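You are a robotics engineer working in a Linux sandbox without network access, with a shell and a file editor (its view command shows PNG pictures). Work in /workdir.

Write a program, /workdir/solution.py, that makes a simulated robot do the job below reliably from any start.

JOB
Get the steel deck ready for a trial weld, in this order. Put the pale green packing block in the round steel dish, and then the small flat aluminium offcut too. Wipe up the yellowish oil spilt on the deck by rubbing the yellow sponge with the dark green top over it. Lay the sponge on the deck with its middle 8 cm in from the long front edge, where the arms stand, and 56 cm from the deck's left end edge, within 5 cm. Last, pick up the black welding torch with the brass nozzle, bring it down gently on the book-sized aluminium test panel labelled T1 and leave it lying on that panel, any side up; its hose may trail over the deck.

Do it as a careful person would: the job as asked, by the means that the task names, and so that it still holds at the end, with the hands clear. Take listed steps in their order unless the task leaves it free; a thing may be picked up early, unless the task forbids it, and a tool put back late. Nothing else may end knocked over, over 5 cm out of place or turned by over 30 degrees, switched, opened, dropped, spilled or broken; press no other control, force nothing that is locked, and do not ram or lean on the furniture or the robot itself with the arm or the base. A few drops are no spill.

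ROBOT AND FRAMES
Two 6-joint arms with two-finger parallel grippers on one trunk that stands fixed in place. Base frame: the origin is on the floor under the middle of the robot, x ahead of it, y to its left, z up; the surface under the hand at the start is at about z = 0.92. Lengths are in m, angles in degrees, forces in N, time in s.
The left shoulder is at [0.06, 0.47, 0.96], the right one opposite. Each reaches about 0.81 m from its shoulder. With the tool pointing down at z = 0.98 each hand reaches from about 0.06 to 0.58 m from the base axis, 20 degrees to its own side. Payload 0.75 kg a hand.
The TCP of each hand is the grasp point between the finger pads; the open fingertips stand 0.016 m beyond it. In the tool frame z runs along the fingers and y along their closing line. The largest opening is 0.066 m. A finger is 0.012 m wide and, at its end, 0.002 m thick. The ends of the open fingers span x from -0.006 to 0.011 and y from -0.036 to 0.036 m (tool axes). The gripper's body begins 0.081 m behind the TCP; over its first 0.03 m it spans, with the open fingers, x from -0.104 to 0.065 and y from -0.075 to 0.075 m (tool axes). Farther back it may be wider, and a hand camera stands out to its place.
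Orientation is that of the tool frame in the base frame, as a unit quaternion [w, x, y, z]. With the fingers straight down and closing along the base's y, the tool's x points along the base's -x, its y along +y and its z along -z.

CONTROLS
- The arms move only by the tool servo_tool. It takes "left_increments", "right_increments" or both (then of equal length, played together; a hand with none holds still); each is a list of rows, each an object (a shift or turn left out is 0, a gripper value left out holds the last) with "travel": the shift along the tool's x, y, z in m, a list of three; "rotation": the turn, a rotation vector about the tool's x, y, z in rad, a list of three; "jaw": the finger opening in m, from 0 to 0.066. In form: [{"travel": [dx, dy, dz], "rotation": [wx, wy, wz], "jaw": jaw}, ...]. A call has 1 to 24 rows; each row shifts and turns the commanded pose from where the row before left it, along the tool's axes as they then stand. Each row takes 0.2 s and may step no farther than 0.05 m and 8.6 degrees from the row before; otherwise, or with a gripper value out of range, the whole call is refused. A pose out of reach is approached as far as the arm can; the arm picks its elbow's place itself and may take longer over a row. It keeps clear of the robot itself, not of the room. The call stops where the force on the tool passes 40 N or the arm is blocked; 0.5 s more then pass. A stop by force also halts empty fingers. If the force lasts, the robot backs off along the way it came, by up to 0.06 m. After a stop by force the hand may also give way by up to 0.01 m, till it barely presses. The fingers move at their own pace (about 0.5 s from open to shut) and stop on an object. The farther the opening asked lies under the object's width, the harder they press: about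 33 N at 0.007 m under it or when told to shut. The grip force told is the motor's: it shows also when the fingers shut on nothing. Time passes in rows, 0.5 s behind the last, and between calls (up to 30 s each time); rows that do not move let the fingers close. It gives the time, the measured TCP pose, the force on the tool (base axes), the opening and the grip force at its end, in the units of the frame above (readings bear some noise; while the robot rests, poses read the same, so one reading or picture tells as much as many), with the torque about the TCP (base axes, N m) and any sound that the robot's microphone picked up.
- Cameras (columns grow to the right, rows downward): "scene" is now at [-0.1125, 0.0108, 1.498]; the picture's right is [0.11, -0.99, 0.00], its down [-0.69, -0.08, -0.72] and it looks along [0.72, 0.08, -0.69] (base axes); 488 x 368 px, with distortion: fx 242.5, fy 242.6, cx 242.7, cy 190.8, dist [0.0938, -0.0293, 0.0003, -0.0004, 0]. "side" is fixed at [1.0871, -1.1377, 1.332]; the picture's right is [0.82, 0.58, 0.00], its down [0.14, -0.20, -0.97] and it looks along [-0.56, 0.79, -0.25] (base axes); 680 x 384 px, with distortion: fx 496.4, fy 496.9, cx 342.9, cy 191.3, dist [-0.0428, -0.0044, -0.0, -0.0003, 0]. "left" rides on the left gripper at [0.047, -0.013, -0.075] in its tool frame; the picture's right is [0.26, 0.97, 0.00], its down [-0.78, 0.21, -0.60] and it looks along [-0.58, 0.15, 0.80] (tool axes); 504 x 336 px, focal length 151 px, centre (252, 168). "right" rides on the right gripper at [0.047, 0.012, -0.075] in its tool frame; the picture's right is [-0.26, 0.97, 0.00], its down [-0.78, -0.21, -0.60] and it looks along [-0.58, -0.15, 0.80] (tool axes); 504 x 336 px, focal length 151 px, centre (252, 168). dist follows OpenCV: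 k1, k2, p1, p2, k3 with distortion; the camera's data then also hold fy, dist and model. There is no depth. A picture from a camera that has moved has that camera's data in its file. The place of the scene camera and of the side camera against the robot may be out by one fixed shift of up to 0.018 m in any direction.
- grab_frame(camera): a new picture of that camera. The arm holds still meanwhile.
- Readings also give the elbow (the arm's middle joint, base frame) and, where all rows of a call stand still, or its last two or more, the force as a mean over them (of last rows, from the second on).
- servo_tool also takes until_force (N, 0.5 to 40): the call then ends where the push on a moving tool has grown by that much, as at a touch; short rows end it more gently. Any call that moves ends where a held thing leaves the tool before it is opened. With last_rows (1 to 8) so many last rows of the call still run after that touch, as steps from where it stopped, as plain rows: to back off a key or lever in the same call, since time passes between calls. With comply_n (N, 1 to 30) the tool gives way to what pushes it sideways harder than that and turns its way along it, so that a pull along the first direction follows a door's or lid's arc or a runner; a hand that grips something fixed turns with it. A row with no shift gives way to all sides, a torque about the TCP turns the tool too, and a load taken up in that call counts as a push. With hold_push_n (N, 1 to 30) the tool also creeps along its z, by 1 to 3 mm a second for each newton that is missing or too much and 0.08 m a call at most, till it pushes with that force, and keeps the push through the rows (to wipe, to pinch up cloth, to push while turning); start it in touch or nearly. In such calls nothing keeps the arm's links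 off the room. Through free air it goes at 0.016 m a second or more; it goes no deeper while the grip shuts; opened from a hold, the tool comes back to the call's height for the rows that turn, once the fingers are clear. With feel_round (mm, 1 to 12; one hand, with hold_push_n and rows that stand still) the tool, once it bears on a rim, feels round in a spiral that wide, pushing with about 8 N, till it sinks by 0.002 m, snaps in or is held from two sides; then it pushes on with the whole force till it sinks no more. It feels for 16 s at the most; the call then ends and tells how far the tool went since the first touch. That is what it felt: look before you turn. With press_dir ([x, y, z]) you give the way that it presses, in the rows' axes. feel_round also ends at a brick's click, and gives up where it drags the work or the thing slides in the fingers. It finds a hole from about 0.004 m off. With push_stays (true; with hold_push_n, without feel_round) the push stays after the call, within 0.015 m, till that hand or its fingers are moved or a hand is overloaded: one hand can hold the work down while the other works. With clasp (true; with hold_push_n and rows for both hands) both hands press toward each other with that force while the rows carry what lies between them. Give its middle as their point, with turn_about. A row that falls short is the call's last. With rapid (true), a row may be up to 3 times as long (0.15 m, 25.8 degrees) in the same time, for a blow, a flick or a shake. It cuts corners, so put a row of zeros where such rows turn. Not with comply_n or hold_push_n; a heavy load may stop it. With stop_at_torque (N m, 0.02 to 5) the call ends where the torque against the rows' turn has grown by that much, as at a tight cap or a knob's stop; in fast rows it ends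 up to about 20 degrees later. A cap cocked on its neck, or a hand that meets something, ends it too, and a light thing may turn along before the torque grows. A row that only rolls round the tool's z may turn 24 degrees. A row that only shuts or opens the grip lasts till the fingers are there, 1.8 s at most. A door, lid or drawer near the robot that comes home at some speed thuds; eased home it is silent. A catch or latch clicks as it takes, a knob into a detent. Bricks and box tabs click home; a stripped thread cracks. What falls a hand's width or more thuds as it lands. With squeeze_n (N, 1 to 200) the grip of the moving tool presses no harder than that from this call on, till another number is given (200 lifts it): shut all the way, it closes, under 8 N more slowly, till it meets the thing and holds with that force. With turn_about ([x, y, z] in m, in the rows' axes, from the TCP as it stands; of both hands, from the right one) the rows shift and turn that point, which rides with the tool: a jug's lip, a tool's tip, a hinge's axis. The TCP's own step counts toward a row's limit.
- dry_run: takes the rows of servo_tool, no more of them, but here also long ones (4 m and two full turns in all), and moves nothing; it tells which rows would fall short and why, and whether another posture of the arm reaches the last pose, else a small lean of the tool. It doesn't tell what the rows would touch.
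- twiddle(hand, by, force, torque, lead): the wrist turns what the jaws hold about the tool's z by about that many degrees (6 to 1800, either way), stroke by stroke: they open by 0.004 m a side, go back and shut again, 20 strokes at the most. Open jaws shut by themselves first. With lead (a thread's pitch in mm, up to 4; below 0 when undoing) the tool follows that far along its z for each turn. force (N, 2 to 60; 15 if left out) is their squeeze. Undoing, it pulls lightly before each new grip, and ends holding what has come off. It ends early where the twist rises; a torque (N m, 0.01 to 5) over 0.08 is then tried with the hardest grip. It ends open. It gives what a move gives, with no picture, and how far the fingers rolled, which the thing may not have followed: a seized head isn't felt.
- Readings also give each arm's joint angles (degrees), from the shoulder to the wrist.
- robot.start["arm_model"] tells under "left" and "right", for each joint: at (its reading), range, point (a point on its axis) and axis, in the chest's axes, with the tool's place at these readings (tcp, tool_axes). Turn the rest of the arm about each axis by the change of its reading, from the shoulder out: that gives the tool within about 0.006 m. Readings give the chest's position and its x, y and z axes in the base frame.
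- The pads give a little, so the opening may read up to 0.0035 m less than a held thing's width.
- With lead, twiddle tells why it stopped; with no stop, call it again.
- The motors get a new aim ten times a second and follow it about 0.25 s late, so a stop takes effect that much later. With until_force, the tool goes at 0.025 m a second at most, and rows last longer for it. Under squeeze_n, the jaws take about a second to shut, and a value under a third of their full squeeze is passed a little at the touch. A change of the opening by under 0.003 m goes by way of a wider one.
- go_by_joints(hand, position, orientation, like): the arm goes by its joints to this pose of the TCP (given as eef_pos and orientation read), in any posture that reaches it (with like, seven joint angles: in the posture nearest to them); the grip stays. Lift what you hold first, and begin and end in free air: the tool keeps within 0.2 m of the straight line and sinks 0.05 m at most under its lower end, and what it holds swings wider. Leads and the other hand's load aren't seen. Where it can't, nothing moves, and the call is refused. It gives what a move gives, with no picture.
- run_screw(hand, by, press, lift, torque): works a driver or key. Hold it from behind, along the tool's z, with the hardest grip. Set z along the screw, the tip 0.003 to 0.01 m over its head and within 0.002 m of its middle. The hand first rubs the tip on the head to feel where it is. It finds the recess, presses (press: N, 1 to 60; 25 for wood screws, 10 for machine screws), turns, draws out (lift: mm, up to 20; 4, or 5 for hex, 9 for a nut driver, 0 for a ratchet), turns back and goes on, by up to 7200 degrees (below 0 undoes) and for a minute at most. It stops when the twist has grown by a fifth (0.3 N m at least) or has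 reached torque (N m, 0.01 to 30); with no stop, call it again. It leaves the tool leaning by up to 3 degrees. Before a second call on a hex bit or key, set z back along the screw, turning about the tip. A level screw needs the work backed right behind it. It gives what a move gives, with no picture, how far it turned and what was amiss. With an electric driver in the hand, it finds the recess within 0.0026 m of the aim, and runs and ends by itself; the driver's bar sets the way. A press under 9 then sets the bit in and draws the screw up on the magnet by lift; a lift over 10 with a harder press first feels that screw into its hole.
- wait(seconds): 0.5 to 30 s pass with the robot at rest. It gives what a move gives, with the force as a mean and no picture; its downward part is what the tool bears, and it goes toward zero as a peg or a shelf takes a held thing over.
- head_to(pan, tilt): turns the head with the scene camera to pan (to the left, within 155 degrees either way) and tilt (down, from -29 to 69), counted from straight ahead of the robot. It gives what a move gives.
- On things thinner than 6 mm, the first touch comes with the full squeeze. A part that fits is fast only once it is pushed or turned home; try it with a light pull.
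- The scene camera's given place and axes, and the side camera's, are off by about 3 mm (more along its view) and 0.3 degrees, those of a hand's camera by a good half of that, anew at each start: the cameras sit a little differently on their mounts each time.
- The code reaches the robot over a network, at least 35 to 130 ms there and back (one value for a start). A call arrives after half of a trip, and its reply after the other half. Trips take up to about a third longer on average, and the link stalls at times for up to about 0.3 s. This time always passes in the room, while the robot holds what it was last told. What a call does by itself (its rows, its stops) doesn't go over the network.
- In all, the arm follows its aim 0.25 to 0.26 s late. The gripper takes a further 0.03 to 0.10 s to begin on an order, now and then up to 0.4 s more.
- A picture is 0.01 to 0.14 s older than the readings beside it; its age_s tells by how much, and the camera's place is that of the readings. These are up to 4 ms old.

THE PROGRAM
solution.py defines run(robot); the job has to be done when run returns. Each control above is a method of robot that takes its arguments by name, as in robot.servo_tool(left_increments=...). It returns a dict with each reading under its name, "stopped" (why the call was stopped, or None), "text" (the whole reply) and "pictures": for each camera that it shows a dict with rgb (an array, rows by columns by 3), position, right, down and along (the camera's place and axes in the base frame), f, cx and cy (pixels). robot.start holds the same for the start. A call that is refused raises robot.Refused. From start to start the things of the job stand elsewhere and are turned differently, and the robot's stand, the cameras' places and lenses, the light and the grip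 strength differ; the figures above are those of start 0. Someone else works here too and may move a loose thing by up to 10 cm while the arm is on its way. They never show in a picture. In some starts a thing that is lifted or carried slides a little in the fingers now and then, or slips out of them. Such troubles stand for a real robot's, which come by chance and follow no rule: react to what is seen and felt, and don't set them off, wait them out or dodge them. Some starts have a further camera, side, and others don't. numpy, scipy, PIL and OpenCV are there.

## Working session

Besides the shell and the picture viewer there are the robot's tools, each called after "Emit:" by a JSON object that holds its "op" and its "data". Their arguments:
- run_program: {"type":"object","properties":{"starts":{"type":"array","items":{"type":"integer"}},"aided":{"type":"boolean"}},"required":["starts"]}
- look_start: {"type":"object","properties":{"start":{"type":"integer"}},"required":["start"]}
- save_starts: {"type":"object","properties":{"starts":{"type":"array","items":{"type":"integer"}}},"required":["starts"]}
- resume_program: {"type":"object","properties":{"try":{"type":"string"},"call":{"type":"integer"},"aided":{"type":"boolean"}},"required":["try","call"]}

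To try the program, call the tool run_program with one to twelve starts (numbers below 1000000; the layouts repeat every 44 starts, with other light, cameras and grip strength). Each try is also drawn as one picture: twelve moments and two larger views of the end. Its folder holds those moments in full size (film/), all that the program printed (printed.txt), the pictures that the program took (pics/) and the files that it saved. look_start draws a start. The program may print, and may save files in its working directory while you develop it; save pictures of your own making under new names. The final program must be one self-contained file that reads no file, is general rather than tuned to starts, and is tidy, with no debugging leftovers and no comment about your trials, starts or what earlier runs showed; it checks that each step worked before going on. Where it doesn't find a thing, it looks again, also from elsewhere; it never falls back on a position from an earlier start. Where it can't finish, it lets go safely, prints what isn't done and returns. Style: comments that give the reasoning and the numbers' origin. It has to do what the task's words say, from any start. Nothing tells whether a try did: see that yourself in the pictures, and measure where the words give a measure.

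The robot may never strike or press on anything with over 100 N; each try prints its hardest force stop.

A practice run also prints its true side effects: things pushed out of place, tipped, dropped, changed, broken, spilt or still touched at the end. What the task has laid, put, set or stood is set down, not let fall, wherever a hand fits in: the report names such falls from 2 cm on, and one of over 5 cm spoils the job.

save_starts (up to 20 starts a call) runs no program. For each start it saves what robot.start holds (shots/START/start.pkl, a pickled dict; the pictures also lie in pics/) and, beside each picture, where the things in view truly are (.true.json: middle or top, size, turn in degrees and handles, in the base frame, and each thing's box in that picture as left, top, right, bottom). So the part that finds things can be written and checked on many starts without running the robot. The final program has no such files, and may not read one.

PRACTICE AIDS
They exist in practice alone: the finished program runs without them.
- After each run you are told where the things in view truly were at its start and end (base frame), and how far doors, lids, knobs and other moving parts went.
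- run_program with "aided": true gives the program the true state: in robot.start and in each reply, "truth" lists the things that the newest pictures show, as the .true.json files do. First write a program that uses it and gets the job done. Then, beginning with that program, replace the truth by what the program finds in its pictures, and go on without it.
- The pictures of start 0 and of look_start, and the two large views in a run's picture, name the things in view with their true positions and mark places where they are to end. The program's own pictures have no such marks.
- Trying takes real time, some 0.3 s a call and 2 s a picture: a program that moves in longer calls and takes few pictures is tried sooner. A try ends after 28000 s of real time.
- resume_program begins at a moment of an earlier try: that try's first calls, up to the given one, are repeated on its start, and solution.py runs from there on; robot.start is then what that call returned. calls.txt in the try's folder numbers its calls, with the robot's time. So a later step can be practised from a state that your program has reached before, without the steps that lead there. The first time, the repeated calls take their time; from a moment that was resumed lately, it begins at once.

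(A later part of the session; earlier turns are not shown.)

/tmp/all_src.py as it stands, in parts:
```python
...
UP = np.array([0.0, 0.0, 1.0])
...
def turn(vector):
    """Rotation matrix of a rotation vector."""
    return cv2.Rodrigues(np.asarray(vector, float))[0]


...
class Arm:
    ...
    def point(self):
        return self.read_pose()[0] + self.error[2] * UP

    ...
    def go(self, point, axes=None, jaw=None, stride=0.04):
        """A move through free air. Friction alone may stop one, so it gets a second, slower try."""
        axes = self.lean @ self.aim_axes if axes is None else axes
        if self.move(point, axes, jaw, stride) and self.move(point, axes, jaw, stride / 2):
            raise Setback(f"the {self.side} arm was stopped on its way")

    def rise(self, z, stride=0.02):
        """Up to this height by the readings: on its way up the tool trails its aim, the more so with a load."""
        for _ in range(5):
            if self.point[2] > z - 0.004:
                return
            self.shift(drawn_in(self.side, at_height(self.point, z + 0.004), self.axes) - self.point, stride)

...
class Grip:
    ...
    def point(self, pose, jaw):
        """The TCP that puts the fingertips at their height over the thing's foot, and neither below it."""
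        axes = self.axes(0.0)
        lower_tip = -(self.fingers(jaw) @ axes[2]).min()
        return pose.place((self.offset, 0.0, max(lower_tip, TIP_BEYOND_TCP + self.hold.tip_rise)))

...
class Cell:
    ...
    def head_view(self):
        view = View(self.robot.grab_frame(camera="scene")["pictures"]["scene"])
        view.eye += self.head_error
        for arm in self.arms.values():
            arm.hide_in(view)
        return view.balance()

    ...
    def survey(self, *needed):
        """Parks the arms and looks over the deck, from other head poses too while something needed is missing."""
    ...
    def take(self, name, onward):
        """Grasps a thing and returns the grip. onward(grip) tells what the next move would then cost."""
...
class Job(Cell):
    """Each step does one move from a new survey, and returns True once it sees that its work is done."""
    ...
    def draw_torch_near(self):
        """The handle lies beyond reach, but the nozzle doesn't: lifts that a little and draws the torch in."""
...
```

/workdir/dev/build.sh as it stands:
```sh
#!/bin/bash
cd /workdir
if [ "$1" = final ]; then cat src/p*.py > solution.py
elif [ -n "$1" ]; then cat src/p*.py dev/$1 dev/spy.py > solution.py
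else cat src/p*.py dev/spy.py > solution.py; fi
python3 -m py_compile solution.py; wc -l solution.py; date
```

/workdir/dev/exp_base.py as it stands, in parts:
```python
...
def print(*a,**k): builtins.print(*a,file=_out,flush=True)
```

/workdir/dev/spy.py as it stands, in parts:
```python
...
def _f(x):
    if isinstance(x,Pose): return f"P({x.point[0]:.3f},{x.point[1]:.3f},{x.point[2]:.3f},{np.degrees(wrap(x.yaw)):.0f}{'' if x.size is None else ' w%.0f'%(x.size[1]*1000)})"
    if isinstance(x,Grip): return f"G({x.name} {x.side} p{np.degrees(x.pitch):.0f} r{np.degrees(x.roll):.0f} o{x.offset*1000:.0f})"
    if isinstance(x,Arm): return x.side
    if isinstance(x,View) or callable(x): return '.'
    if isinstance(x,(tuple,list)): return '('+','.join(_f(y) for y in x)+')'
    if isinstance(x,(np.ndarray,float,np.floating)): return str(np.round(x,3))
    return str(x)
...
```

View /workdir/v/m1.png

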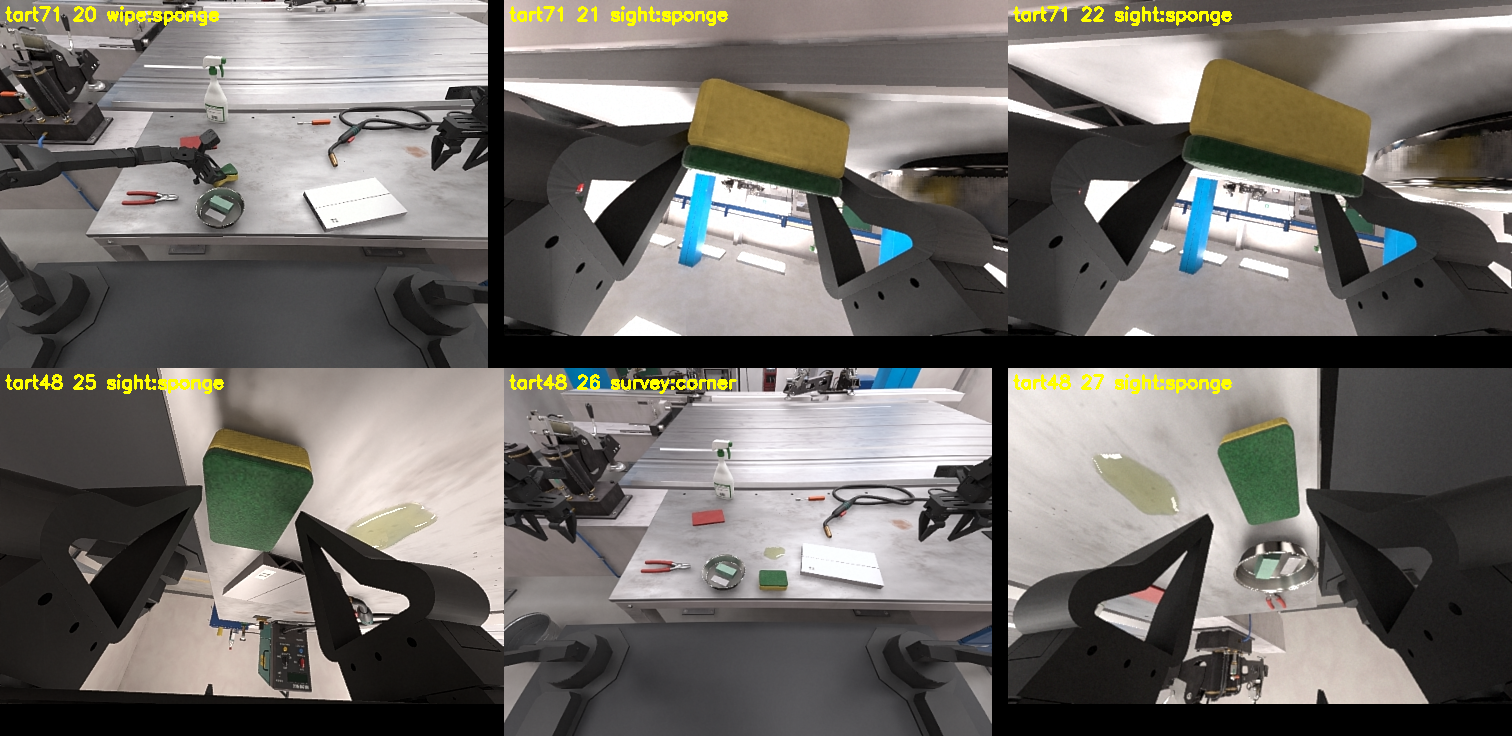

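```bash
cd /workdir && cat > dev/e10.py <<'EOF'
def run(robot):
    job=Job(robot)
    def rep(tag,arm):
        job.head_view();T=robot.truth
        n=np.array(T['gas nozzle']['centre']);t=T['welding torch']
        print(tag,'tcp',arm.point.round(3),'noz',n,'dz',round(n[2]-arm.point[2],3),'torch',t['centre'],t['yaw'],t['tilt'],'pan',T['aluminium test panel']['centre'][:2],'w',arm.jaw,'Tq',arm.reading[arm.side+'_torque'])
    job.survey('panel','torch','nozzle');rep('start',job.arms['right'])
    job.draw_torch_near()
    job.survey('panel','torch','nozzle');rep('pulled',job.arms['right'])
    grip=job.take('torch',lambda g:0.0);arm=job.arms[grip.side];print(_f(grip));rep('gripped',arm)
    z0=arm.point[2]
    for dz in(.02,.04,.07,.10):
        arm.rise(z0+dz,.01);rep('up',arm)
    robot.wait(seconds=3);rep('wait',arm)
    arm.go(arm.point+(-.1,0,.01),stride=.015);rep('moved',arm)
    arm.go(arm.point+(0,0,.01),turn(-.6*UP)@arm.axes,stride=.015);rep('turned',arm)
EOF
dev/build.sh e10.py
```

```text
1608 solution.py
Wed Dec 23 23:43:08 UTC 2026
```

Emit:
{"op": "run_program", "data": {"starts": [52,67,54,46,87,60], "aided": true}}

```text
start 52: the program ran to its end; ended at 87 s after 80 calls; force stops 0; side effects: torch is still touched; sponge was laid on the spill, not wiped over it; picture: runs/015_start52/film.png
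truly, at the start (base frame, m): packing block middle [0.314, -0.224, 0.95], turned 97.0 degrees; steel parts dish middle [0.297, 0.3, 0.941], turned -84.0 degrees; aluminium offcut middle [0.301, -0.115, 0.945], turned 97.0 degrees; sponge middle [0.532, 0.336, 0.936]; steel deck top [0.57, -0.05, 0.92], turned -90.0 degrees; welding torch middle [0.641, -0.192, 0.938], turned -90.0 degrees; aluminium test panel middle [0.287, -0.167, 0.931], turned 97.0 degrees; gas nozzle middle [0.541, -0.101, 0.93], turned -90.0 degrees; pliers middle [0.342, 0.549, 0.928], turned -90.0 degrees; torch trigger middle [0.663, -0.202, 0.939], slid to -0.0 (shut 0.0, open 0.005)
truly, at the end (base frame, m): packing block middle [0.314, -0.224, 0.95], turned 97.0 degrees; steel parts dish middle [0.297, 0.3, 0.941], turned -84.0 degrees; aluminium offcut middle [0.301, -0.115, 0.945], turned 97.0 degrees; sponge middle [0.532, 0.336, 0.936]; steel deck top [0.57, -0.05, 0.92], turned -90.0 degrees; welding torch middle [0.414, -0.205, 1.012], turned -117.0 degrees; aluminium test panel middle [0.287, -0.167, 0.931], turned 97.0 degrees; torch trigger middle [0.429, -0.224, 1.017], slid to -0.0 (shut 0.0, open 0.005); gas nozzle middle [0.365, -0.084, 0.979], turned -117.0 degrees; pliers middle [0.342, 0.549, 0.928], turned -90.0 degrees; torch hose middle [0.658, -0.485, 0.951]; nozzle reamer middle [0.814, -0.084, 0.929], turned -86.0 degrees; scouring pad middle [0.66, 0.44, 0.925], turned -78.0 degrees
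truly, parts that move: torch trigger slides from 0 (shut) to 5 (open) mm: -0 at the start, -0 to -0 on the way, -0 at the end
start tcp [ 0.272 -0.47   1.147] noz [ 0.541 -0.101  0.93 ] dz -0.217 torch [0.641, -0.192, 0.938] -90.0 92 pan [0.287, -0.167] w 0.066 Tq [0.1, -0.02, 0.07]
pulled tcp [ 0.272 -0.47   1.144] noz [ 0.41  -0.155  0.93 ] dz -0.214 torch [0.524, -0.229, 0.937] -81.0 93 pan [0.287, -0.167] w 0.066 Tq [-0.12, -0.33, -0.04]
G(torch right p15 r20 o21)
gripped tcp [ 0.603 -0.248  0.948] noz [ 0.411 -0.155  0.93 ] dz -0.018 torch [0.525, -0.227, 0.938] -80.0 92 pan [0.287, -0.167] w 0.0363 Tq [0.06, -0.22, 0.04]
up tcp [ 0.602 -0.25   0.972] noz [ 0.415 -0.15   0.932] dz -0.04 torch [0.525, -0.226, 0.953] -82.0 97 pan [0.287, -0.167] w 0.036 Tq [0.03, -0.41, 0.08]
up tcp [ 0.593 -0.254  0.986] noz [ 0.409 -0.153  0.933] dz -0.053 torch [0.517, -0.23, 0.963] -84.0 99 pan [0.287, -0.167] w 0.036 Tq [0.0, -0.52, 0.02]
up tcp [ 0.578 -0.261  1.024] noz [ 0.396 -0.159  0.969] dz -0.055 torch [0.503, -0.235, 1.0] -84.0 100 pan [0.287, -0.167] w 0.036 Tq [0.05, -0.46, 0.04]
up tcp [ 0.564 -0.267  1.057] noz [ 0.382 -0.164  1.   ] dz -0.057 torch [0.489, -0.241, 1.032] -84.0 100 pan [0.287, -0.167] w 0.036 Tq [0.05, -0.47, 0.03]
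wait tcp [ 0.564 -0.267  1.057] noz [ 0.381 -0.164  1.001] dz -0.056 torch [0.488, -0.241, 1.033] -84.0 100 pan [0.287, -0.167] w 0.036 Tq [0.05, -0.47, 0.03]
moved tcp [ 0.468 -0.266  1.039] noz [ 0.284 -0.166  0.98 ] dz -0.059 torch [0.392, -0.242, 1.013] -84.0 101 pan [0.287, -0.167] w 0.036 Tq [-0.14, 0.23, 0.05]
turned tcp [ 0.465 -0.268  1.038] noz [ 0.365 -0.084  0.979] dz -0.059 torch [0.414, -0.205, 1.012] -117.0 99 pan [0.287, -0.167] w 0.036 Tq [0.19, -0.3, 0.32]

start 67: the program ran to its end; ended at 74 s after 75 calls; force stops 0; side effects: test panel was pushed out of place; torch is still touched; sponge was laid on the spill, not wiped over it; picture: runs/015_start67/film.png
truly, at the start (base frame, m): packing block middle [0.306, -0.363, 0.95], turned -57.0 degrees; steel parts dish middle [0.291, 0.164, 0.941], turned 179.0 degrees; aluminium offcut middle [0.366, -0.455, 0.945], turned -57.0 degrees; sponge middle [0.511, 0.116, 0.936]; steel deck top [0.57, -0.25, 0.92], turned -90.0 degrees; welding torch middle [0.641, -0.392, 0.938], turned -90.0 degrees; aluminium test panel middle [0.356, -0.402, 0.931], turned -57.0 degrees; gas nozzle middle [0.54, -0.302, 0.93], turned -90.0 degrees; pliers middle [0.342, 0.349, 0.928], turned -90.0 degrees; torch trigger middle [0.662, -0.403, 0.939], slid to -0.0 (shut 0.0, open 0.005)
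truly, at the end (base frame, m): packing block middle [0.238, -0.425, 0.95], turned -34.0 degrees; steel parts dish middle [0.291, 0.164, 0.941], turned 179.0 degrees; aluminium offcut middle [0.329, -0.485, 0.945], turned -33.0 degrees; sponge middle [0.511, 0.116, 0.936]; steel deck top [0.57, -0.25, 0.92], turned -90.0 degrees; welding torch middle [0.41, -0.374, 0.998], turned -122.0 degrees; aluminium test panel middle [0.298, -0.443, 0.931], turned -33.0 degrees; torch trigger middle [0.423, -0.391, 1.008], slid to -0.0 (shut 0.0, open 0.005); gas nozzle middle [0.377, -0.256, 0.94], turned -124.0 degrees; pliers middle [0.342, 0.349, 0.928], turned -90.0 degrees; torch hose middle [0.622, -0.673, 0.955]; nozzle reamer middle [0.814, -0.284, 0.929], turned -86.0 degrees
truly, parts that move: torch trigger slides from 0 (shut) to 5 (open) mm: -0 at the start, -0 to -0 on the way, -0 at the end
start tcp [ 0.273 -0.469  1.148] noz [ 0.54  -0.302  0.93 ] dz -0.218 torch [0.641, -0.392, 0.938] -90.0 92 pan [0.356, -0.402] w 0.066 Tq [-0.02, -0.41, -0.05]
pulled tcp [ 0.274 -0.47   1.145] noz [ 0.428 -0.314  0.93 ] dz -0.215 torch [0.533, -0.399, 0.937] -86.0 93 pan [0.356, -0.402] w 0.0657 Tq [-0.11, -0.25, -0.09]
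G(torch right p15 r0 o21)
gripped tcp [ 0.61  -0.432  0.938] noz [ 0.427 -0.313  0.93 ] dz -0.007 torch [0.531, -0.4, 0.936] -87.0 94 pan [0.356, -0.402] w 0.0337 Tq [0.08, -0.27, 0.1]
up tcp [ 0.593 -0.435  0.955] noz [ 0.418 -0.308  0.931] dz -0.024 torch [0.517, -0.399, 0.948] -90.0 96 pan [0.353, -0.403] w 0.0337 Tq [0.0, -0.58, -0.27]
up tcp [ 0.582 -0.436  0.981] noz [ 0.411 -0.311  0.934] dz -0.047 torch [0.508, -0.401, 0.965] -91.0 102 pan [0.349, -0.406] w 0.0337 Tq [0.03, -0.57, -0.38]
up tcp [ 0.568 -0.438  1.01 ] noz [ 0.404 -0.316  0.938] dz -0.072 torch [0.496, -0.404, 0.984] -92.0 109 pan [0.345, -0.411] w 0.0337 Tq [0.06, -0.68, -0.43]
up tcp [ 0.552 -0.44   1.041] noz [ 0.394 -0.327  0.945] dz -0.096 torch [0.483, -0.41, 1.006] -91.0 115 pan [0.337, -0.42] w 0.0337 Tq [0.18, -0.75, -0.44]
wait tcp [ 0.552 -0.44   1.041] noz [ 0.394 -0.328  0.946] dz -0.095 torch [0.483, -0.41, 1.007] -91.0 115 pan [0.337, -0.42] w 0.0337 Tq [0.18, -0.75, -0.44]
moved tcp [ 0.456 -0.439  1.032] noz [ 0.296 -0.325  0.939] dz -0.093 torch [0.385, -0.408, 0.997] -91.0 115 pan [0.298, -0.443] w 0.0337 Tq [0.26, 0.32, -0.26]
turned tcp [ 0.455 -0.438  1.032] noz [ 0.377 -0.256  0.94 ] dz -0.092 torch [0.41, -0.374, 0.998] -122.0 113 pan [0.298, -0.443] w 0.0333 Tq [-0.14, -0.23, 0.31]

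start 54: the program ran to its end; ended at 76 s after 75 calls; force stops 0; side effects: torch is still touched; sponge was laid on the spill, not wiped over it; torch/cap does not stay where it was left; picture: runs/015_start54/film.png
truly, at the start (base frame, m): packing block middle [0.369, -0.35, 0.95], turned -120.0 degrees; steel parts dish middle [0.309, 0.139, 0.941], turned 78.0 degrees; aluminium offcut middle [0.314, -0.445, 0.945], turned -120.0 degrees; sponge middle [0.517, 0.07, 0.936]; steel deck top [0.57, -0.25, 0.92], turned -90.0 degrees; welding torch middle [0.641, -0.392, 0.938], turned -90.0 degrees; aluminium test panel middle [0.356, -0.412, 0.931], turned -120.0 degrees; pliers middle [0.342, 0.349, 0.928], turned -90.0 degrees; gas nozzle middle [0.54, -0.302, 0.93], turned -90.0 degrees
truly, at the end (base frame, m): packing block middle [0.369, -0.35, 0.95], turned -120.0 degrees; steel parts dish middle [0.309, 0.139, 0.941], turned 78.0 degrees; aluminium offcut middle [0.314, -0.445, 0.945], turned -120.0 degrees; sponge middle [0.517, 0.07, 0.936]; steel deck top [0.57, -0.25, 0.92], turned -90.0 degrees; welding torch middle [0.419, -0.357, 1.048], turned -118.0 degrees; aluminium test panel middle [0.356, -0.412, 0.931], turned -120.0 degrees; torch trigger middle [0.431, -0.378, 1.045], slid to -0.0 (shut 0.0, open 0.005); gas nozzle middle [0.379, -0.228, 1.044], turned -120.0 degrees; pliers middle [0.342, 0.349, 0.928], turned -90.0 degrees; torch hose middle [0.639, -0.675, 0.953]; nozzle reamer middle [0.814, -0.284, 0.929], turned -86.0 degrees
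truly, parts that move: torch trigger slides from 0 (shut) to 5 (open) mm: -0 at the start, -0 to -0 on the way, -0 at the end
start tcp [ 0.272 -0.47   1.147] noz [ 0.54  -0.302  0.93 ] dz -0.217 torch [0.641, -0.392, 0.938] -90.0 92 pan [0.356, -0.412] w 0.0659 Tq [0.12, 0.39, 0.03]
pulled tcp [ 0.273 -0.471  1.143] noz [ 0.436 -0.302  0.951] dz -0.192 torch [0.541, -0.388, 0.95] -85.0 76 pan [0.356, -0.412] w 0.0659 Tq [-0.09, -0.35, -0.03]
G(torch right p15 r5 o21)
gripped tcp [ 0.614 -0.418  0.94 ] noz [ 0.435 -0.302  0.951] dz 0.01 torch [0.539, -0.389, 0.95] -85.0 76 pan [0.356, -0.412] w 0.0346 Tq [0.11, -0.14, 0.03]
up tcp [ 0.6   -0.42   0.957] noz [ 0.422 -0.302  0.965] dz 0.008 torch [0.526, -0.389, 0.967] -85.0 74 pan [0.356, -0.412] w 0.0342 Tq [-0.07, -0.57, 0.12]
up tcp [ 0.591 -0.422  0.986] noz [ 0.413 -0.304  0.993] dz 0.007 torch [0.517, -0.391, 0.995] -85.0 74 pan [0.356, -0.412] w 0.0342 Tq [-0.04, -0.51, 0.08]
up tcp [ 0.578 -0.424  1.016] noz [ 0.399 -0.306  1.023] dz 0.007 torch [0.503, -0.394, 1.026] -85.0 74 pan [0.356, -0.412] w 0.0342 Tq [-0.07, -0.5, 0.09]
up tcp [ 0.562 -0.427  1.049] noz [ 0.383 -0.309  1.054] dz 0.005 torch [0.487, -0.396, 1.058] -85.0 75 pan [0.356, -0.412] w 0.0342 Tq [0.0, -0.5, 0.05]
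wait tcp [ 0.562 -0.427  1.049] noz [ 0.383 -0.309  1.055] dz 0.006 torch [0.487, -0.396, 1.059] -85.0 75 pan [0.356, -0.412] w 0.0342 Tq [0.0, -0.5, 0.05]
moved tcp [ 0.465 -0.425  1.038] noz [ 0.286 -0.307  1.041] dz 0.003 torch [0.39, -0.394, 1.045] -85.0 75 pan [0.356, -0.412] w 0.0342 Tq [0.09, 0.2, 0.08]
turned tcp [ 0.464 -0.424  1.039] noz [ 0.379 -0.228  1.044] dz 0.005 torch [0.418, -0.357, 1.048] -118.0 74 pan [0.356, -0.412] w 0.0342 Tq [0.04, -0.36, 0.35]

start 46: the program ran to its end; ended at 79 s after 77 calls; force stops 0; side effects: torch is still touched; sponge was laid on the spill, not wiped over it; picture: runs/015_start46/film.png
truly, at the start (base frame, m): packing block middle [0.47, -0.479, 0.95], turned 91.0 degrees; steel parts dish middle [0.355, 0.084, 0.941], turned -162.0 degrees; aluminium offcut middle [0.468, -0.369, 0.945], turned 91.0 degrees; sponge middle [0.59, -0.011, 0.936]; steel deck top [0.62, -0.3, 0.92], turned -90.0 degrees; welding torch middle [0.691, -0.442, 0.938], turned -90.0 degrees; aluminium test panel middle [0.449, -0.419, 0.931], turned 91.0 degrees; pliers middle [0.392, 0.299, 0.928], turned -90.0 degrees
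truly, at the end (base frame, m): packing block middle [0.47, -0.479, 0.95], turned 91.0 degrees; steel parts dish middle [0.355, 0.084, 0.941], turned -162.0 degrees; aluminium offcut middle [0.463, -0.369, 0.945], turned 97.0 degrees; sponge middle [0.59, -0.011, 0.936]; steel deck top [0.62, -0.3, 0.92], turned -90.0 degrees; welding torch middle [0.435, -0.399, 1.038], turned -120.0 degrees; aluminium test panel middle [0.449, -0.419, 0.931], turned 91.0 degrees; torch trigger middle [0.448, -0.419, 1.039], slid to -0.0 (shut 0.0, open 0.005); gas nozzle middle [0.395, -0.27, 1.026], turned -122.0 degrees; pliers middle [0.392, 0.299, 0.928], turned -90.0 degrees; torch hose middle [0.656, -0.72, 0.953]; nozzle reamer middle [0.864, -0.334, 0.929], turned -86.0 degrees
truly, parts that move: torch trigger slides from 0 (shut) to 5 (open) mm: -0 at the start, -0 to -0 on the way, -0 at the end
start tcp [ 0.269 -0.47   1.148] noz [ 0.59  -0.352  0.93 ] dz -0.217 torch [0.691, -0.442, 0.938] -90.0 92 pan [0.449, -0.419] w 0.066 Tq [-0.07, -0.37, -0.06]
pulled tcp [ 0.272 -0.471  1.143] noz [ 0.449 -0.347  0.967] dz -0.176 torch [0.553, -0.434, 0.958] -85.0 75 pan [0.449, -0.419] w 0.066 Tq [-0.06, 0.13, -0.01]
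G(torch right p15 r10 o21)
gripped tcp [ 0.633 -0.468  0.94 ] noz [ 0.45  -0.347  0.966] dz 0.026 torch [0.555, -0.433, 0.958] -85.0 76 pan [0.449, -0.419] w 0.0334 Tq [-0.07, -0.47, 0.04]
up tcp [ 0.624 -0.468  0.958] noz [ 0.442 -0.345  0.964] dz 0.006 torch [0.545, -0.433, 0.968] -87.0 80 pan [0.449, -0.419] w 0.0329 Tq [-0.02, -0.48, 0.0]
up tcp [ 0.613 -0.469  0.984] noz [ 0.43  -0.347  0.979] dz -0.005 torch [0.534, -0.434, 0.99] -87.0 83 pan [0.449, -0.419] w 0.0329 Tq [-0.03, -0.56, 0.01]
up tcp [ 0.597 -0.47   1.011] noz [ 0.415 -0.347  1.009] dz -0.002 torch [0.518, -0.434, 1.018] -87.0 82 pan [0.449, -0.419] w 0.0329 Tq [-0.02, -0.49, 0.03]
up tcp [ 0.581 -0.47   1.046] noz [ 0.399 -0.347  1.043] dz -0.003 torch [0.502, -0.435, 1.053] -87.0 82 pan [0.449, -0.419] w 0.0329 Tq [-0.04, -0.48, 0.06]
wait tcp [ 0.581 -0.47   1.046] noz [ 0.399 -0.347  1.045] dz -0.001 torch [0.502, -0.435, 1.055] -88.0 83 pan [0.449, -0.419] w 0.0329 Tq [-0.04, -0.48, 0.06]
moved tcp [ 0.484 -0.47   1.034] noz [ 0.3   -0.352  1.027] dz -0.007 torch [0.405, -0.438, 1.039] -87.0 83 pan [0.449, -0.419] w 0.0329 Tq [0.1, 0.18, 0.06]
turned tcp [ 0.482 -0.47   1.033] noz [ 0.395 -0.27   1.026] dz -0.007 torch [0.435, -0.399, 1.038] -120.0 84 pan [0.449, -0.419] w 0.0329 Tq [0.04, -0.43, 0.29]

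start 87: the program ran to its end; ended at 77 s after 77 calls; force stops 0; side effects: torch is still touched; sponge was laid on the spill, not wiped over it; picture: runs/015_start87/film.png
truly, at the start (base frame, m): packing block middle [0.274, -0.219, 0.95], turned 1.0 degrees; steel parts dish middle [0.301, 0.119, 0.941], turned -95.0 degrees; aluminium offcut middle [0.384, -0.217, 0.945], turned 1.0 degrees; sponge middle [0.448, 0.173, 0.936]; steel deck top [0.57, -0.25, 0.92], turned -90.0 degrees; welding torch middle [0.641, -0.392, 0.938], turned -90.0 degrees; aluminium test panel middle [0.334, -0.198, 0.931], turned 1.0 degrees; gas nozzle middle [0.541, -0.301, 0.93], turned -90.0 degrees; pliers middle [0.342, 0.349, 0.928], turned -90.0 degrees
truly, at the end (base frame, m): packing block middle [0.274, -0.219, 0.95], turned 1.0 degrees; steel parts dish middle [0.301, 0.119, 0.941], turned -95.0 degrees; aluminium offcut middle [0.384, -0.217, 0.945], turned 1.0 degrees; sponge middle [0.448, 0.173, 0.936]; steel deck top [0.57, -0.25, 0.92], turned -90.0 degrees; welding torch middle [0.415, -0.366, 1.032], turned -118.0 degrees; aluminium test panel middle [0.334, -0.198, 0.931], turned 1.0 degrees; torch trigger middle [0.429, -0.386, 1.034], slid to -0.0 (shut 0.0, open 0.005); gas nozzle middle [0.371, -0.239, 1.018], turned -120.0 degrees; pliers middle [0.342, 0.349, 0.928], turned -90.0 degrees; torch hose middle [0.649, -0.676, 0.951]; nozzle reamer middle [0.814, -0.284, 0.929], turned -86.0 degrees
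truly, parts that move: torch trigger slides from 0 (shut) to 5 (open) mm: -0 at the start, -0 to -0 on the way, -0 at the end
start tcp [ 0.271 -0.47   1.149] noz [ 0.541 -0.301  0.93 ] dz -0.219 torch [0.641, -0.392, 0.938] -90.0 92 pan [0.334, -0.198] w 0.0661 Tq [0.08, -0.38, 0.06]
pulled tcp [ 0.272 -0.47   1.142] noz [ 0.437 -0.314  0.93 ] dz -0.212 torch [0.545, -0.396, 0.937] -85.0 93 pan [0.334, -0.198] w 0.0658 Tq [0.03, -0.38, -0.01]
G(torch right p15 r5 o21)
gripped tcp [ 0.624 -0.422  0.941] noz [ 0.437 -0.314  0.93 ] dz -0.011 torch [0.545, -0.396, 0.937] -85.0 93 pan [0.334, -0.198] w 0.0339 Tq [0.07, -0.39, 0.01]
up tcp [ 0.602 -0.426  0.966] noz [ 0.416 -0.316  0.947] dz -0.019 torch [0.523, -0.399, 0.96] -86.0 92 pan [0.334, -0.198] w 0.0339 Tq [-0.14, -0.6, 0.09]
up tcp [ 0.594 -0.427  0.986] noz [ 0.408 -0.317  0.968] dz -0.018 torch [0.515, -0.4, 0.98] -85.0 92 pan [0.334, -0.198] w 0.0339 Tq [-0.13, -0.57, 0.06]
up tcp [ 0.582 -0.428  1.016] noz [ 0.395 -0.319  0.998] dz -0.018 torch [0.503, -0.401, 1.01] -85.0 92 pan [0.334, -0.198] w 0.0339 Tq [-0.12, -0.51, 0.08]
up tcp [ 0.565 -0.432  1.049] noz [ 0.379 -0.322  1.03 ] dz -0.019 torch [0.486, -0.404, 1.043] -85.0 92 pan [0.334, -0.198] w 0.0339 Tq [-0.07, -0.56, 0.05]
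wait tcp [ 0.565 -0.432  1.049] noz [ 0.378 -0.322  1.032] dz -0.017 torch [0.486, -0.404, 1.045] -85.0 92 pan [0.334, -0.198] w 0.0339 Tq [-0.07, -0.56, 0.05]
moved tcp [ 0.468 -0.433  1.039] noz [ 0.282 -0.323  1.017] dz -0.022 torch [0.388, -0.405, 1.031] -85.0 93 pan [0.334, -0.198] w 0.0339 Tq [0.0, 0.18, 0.11]
turned tcp [ 0.466 -0.433  1.038] noz [ 0.37  -0.239  1.018] dz -0.02 torch [0.415, -0.366, 1.032] -118.0 91 pan [0.334, -0.198] w 0.0339 Tq [0.08, -0.44, 0.27]

start 60: the program ran to its end; ended at 81 s after 77 calls; force stops 0; side effects: torch is still touched; sponge was laid on the spill, not wiped over it; picture: runs/015_start60/film.png
truly, at the start (base frame, m): packing block middle [0.428, -0.189, 0.95], turned 77.0 degrees; steel parts dish middle [0.431, 0.262, 0.941], turned -106.0 degrees; aluminium offcut middle [0.453, -0.082, 0.945], turned 77.0 degrees; sponge middle [0.636, 0.214, 0.936]; steel deck top [0.62, -0.1, 0.92], turned -90.0 degrees; welding torch middle [0.691, -0.242, 0.938], turned -90.0 degrees; aluminium test panel middle [0.422, -0.126, 0.931], turned 77.0 degrees; gas nozzle middle [0.591, -0.151, 0.93], turned -90.0 degrees
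truly, at the end (base frame, m): packing block middle [0.412, -0.207, 0.95], turned 75.0 degrees; steel parts dish middle [0.431, 0.262, 0.941], turned -106.0 degrees; aluminium offcut middle [0.452, -0.082, 0.945], turned 77.0 degrees; sponge middle [0.636, 0.214, 0.936]; steel deck top [0.62, -0.1, 0.92], turned -90.0 degrees; welding torch middle [0.409, -0.248, 1.045], turned -110.0 degrees; aluminium test panel middle [0.422, -0.126, 0.931], turned 77.0 degrees; torch trigger middle [0.425, -0.266, 1.043], slid to -0.0 (shut 0.0, open 0.005); gas nozzle middle [0.352, -0.125, 1.042], turned -110.0 degrees; pliers middle [0.392, 0.499, 0.928], turned -90.0 degrees; torch hose middle [0.669, -0.53, 0.952]; nozzle reamer middle [0.864, -0.134, 0.929], turned -86.0 degrees
truly, parts that move: torch trigger slides from 0 (shut) to 5 (open) mm: -0 at the start, -0 to -0 on the way, -0 at the end
start tcp [ 0.272 -0.471  1.148] noz [ 0.591 -0.151  0.93 ] dz -0.218 torch [0.691, -0.242, 0.938] -90.0 92 pan [0.422, -0.126] w 0.0659 Tq [0.11, -0.31, 0.06]
pulled tcp [ 0.268 -0.469  1.146] noz [ 0.402 -0.213  0.976] dz -0.171 torch [0.518, -0.283, 0.963] -77.0 75 pan [0.422, -0.126] w 0.0659 Tq [0.01, -0.28, -0.03]
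G(torch right p15 r15 o21)
gripped tcp [ 0.607 -0.303  0.945] noz [ 0.403 -0.213  0.976] dz 0.031 torch [0.519, -0.282, 0.963] -76.0 75 pan [0.422, -0.126] w 0.0336 Tq [-0.12, -0.03, -0.03]
up tcp [ 0.605 -0.304  0.968] noz [ 0.4   -0.21   0.974] dz 0.006 torch [0.516, -0.281, 0.976] -78.0 79 pan [0.422, -0.126] w 0.0336 Tq [-0.01, -0.46, 0.05]
up tcp [ 0.604 -0.305  0.984] noz [ 0.4   -0.209  0.985] dz 0.001 torch [0.515, -0.281, 0.991] -78.0 79 pan [0.422, -0.126] w 0.0336 Tq [-0.05, -0.53, 0.04]
up tcp [ 0.584 -0.311  1.022] noz [ 0.379 -0.217  1.027] dz 0.005 torch [0.495, -0.287, 1.031] -77.0 77 pan [0.422, -0.126] w 0.0336 Tq [-0.09, -0.54, 0.03]
up tcp [ 0.568 -0.316  1.053] noz [ 0.363 -0.222  1.057] dz 0.004 torch [0.479, -0.292, 1.061] -77.0 78 pan [0.422, -0.126] w 0.0336 Tq [-0.05, -0.5, -0.03]
wait tcp [ 0.568 -0.316  1.053] noz [ 0.363 -0.222  1.058] dz 0.005 torch [0.479, -0.293, 1.062] -77.0 78 pan [0.422, -0.126] w 0.0336 Tq [-0.05, -0.5, -0.03]
moved tcp [ 0.473 -0.316  1.038] noz [ 0.267 -0.22   1.04 ] dz 0.002 torch [0.383, -0.291, 1.045] -78.0 78 pan [0.422, -0.126] w 0.0336 Tq [-0.08, 0.07, 0.14]
turned tcp [ 0.47  -0.318  1.038] noz [ 0.352 -0.125  1.042] dz 0.004 torch [0.409, -0.248, 1.045] -110.0 76 pan [0.422, -0.126] w 0.0336 Tq [0.07, -0.33, 0.28]
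```

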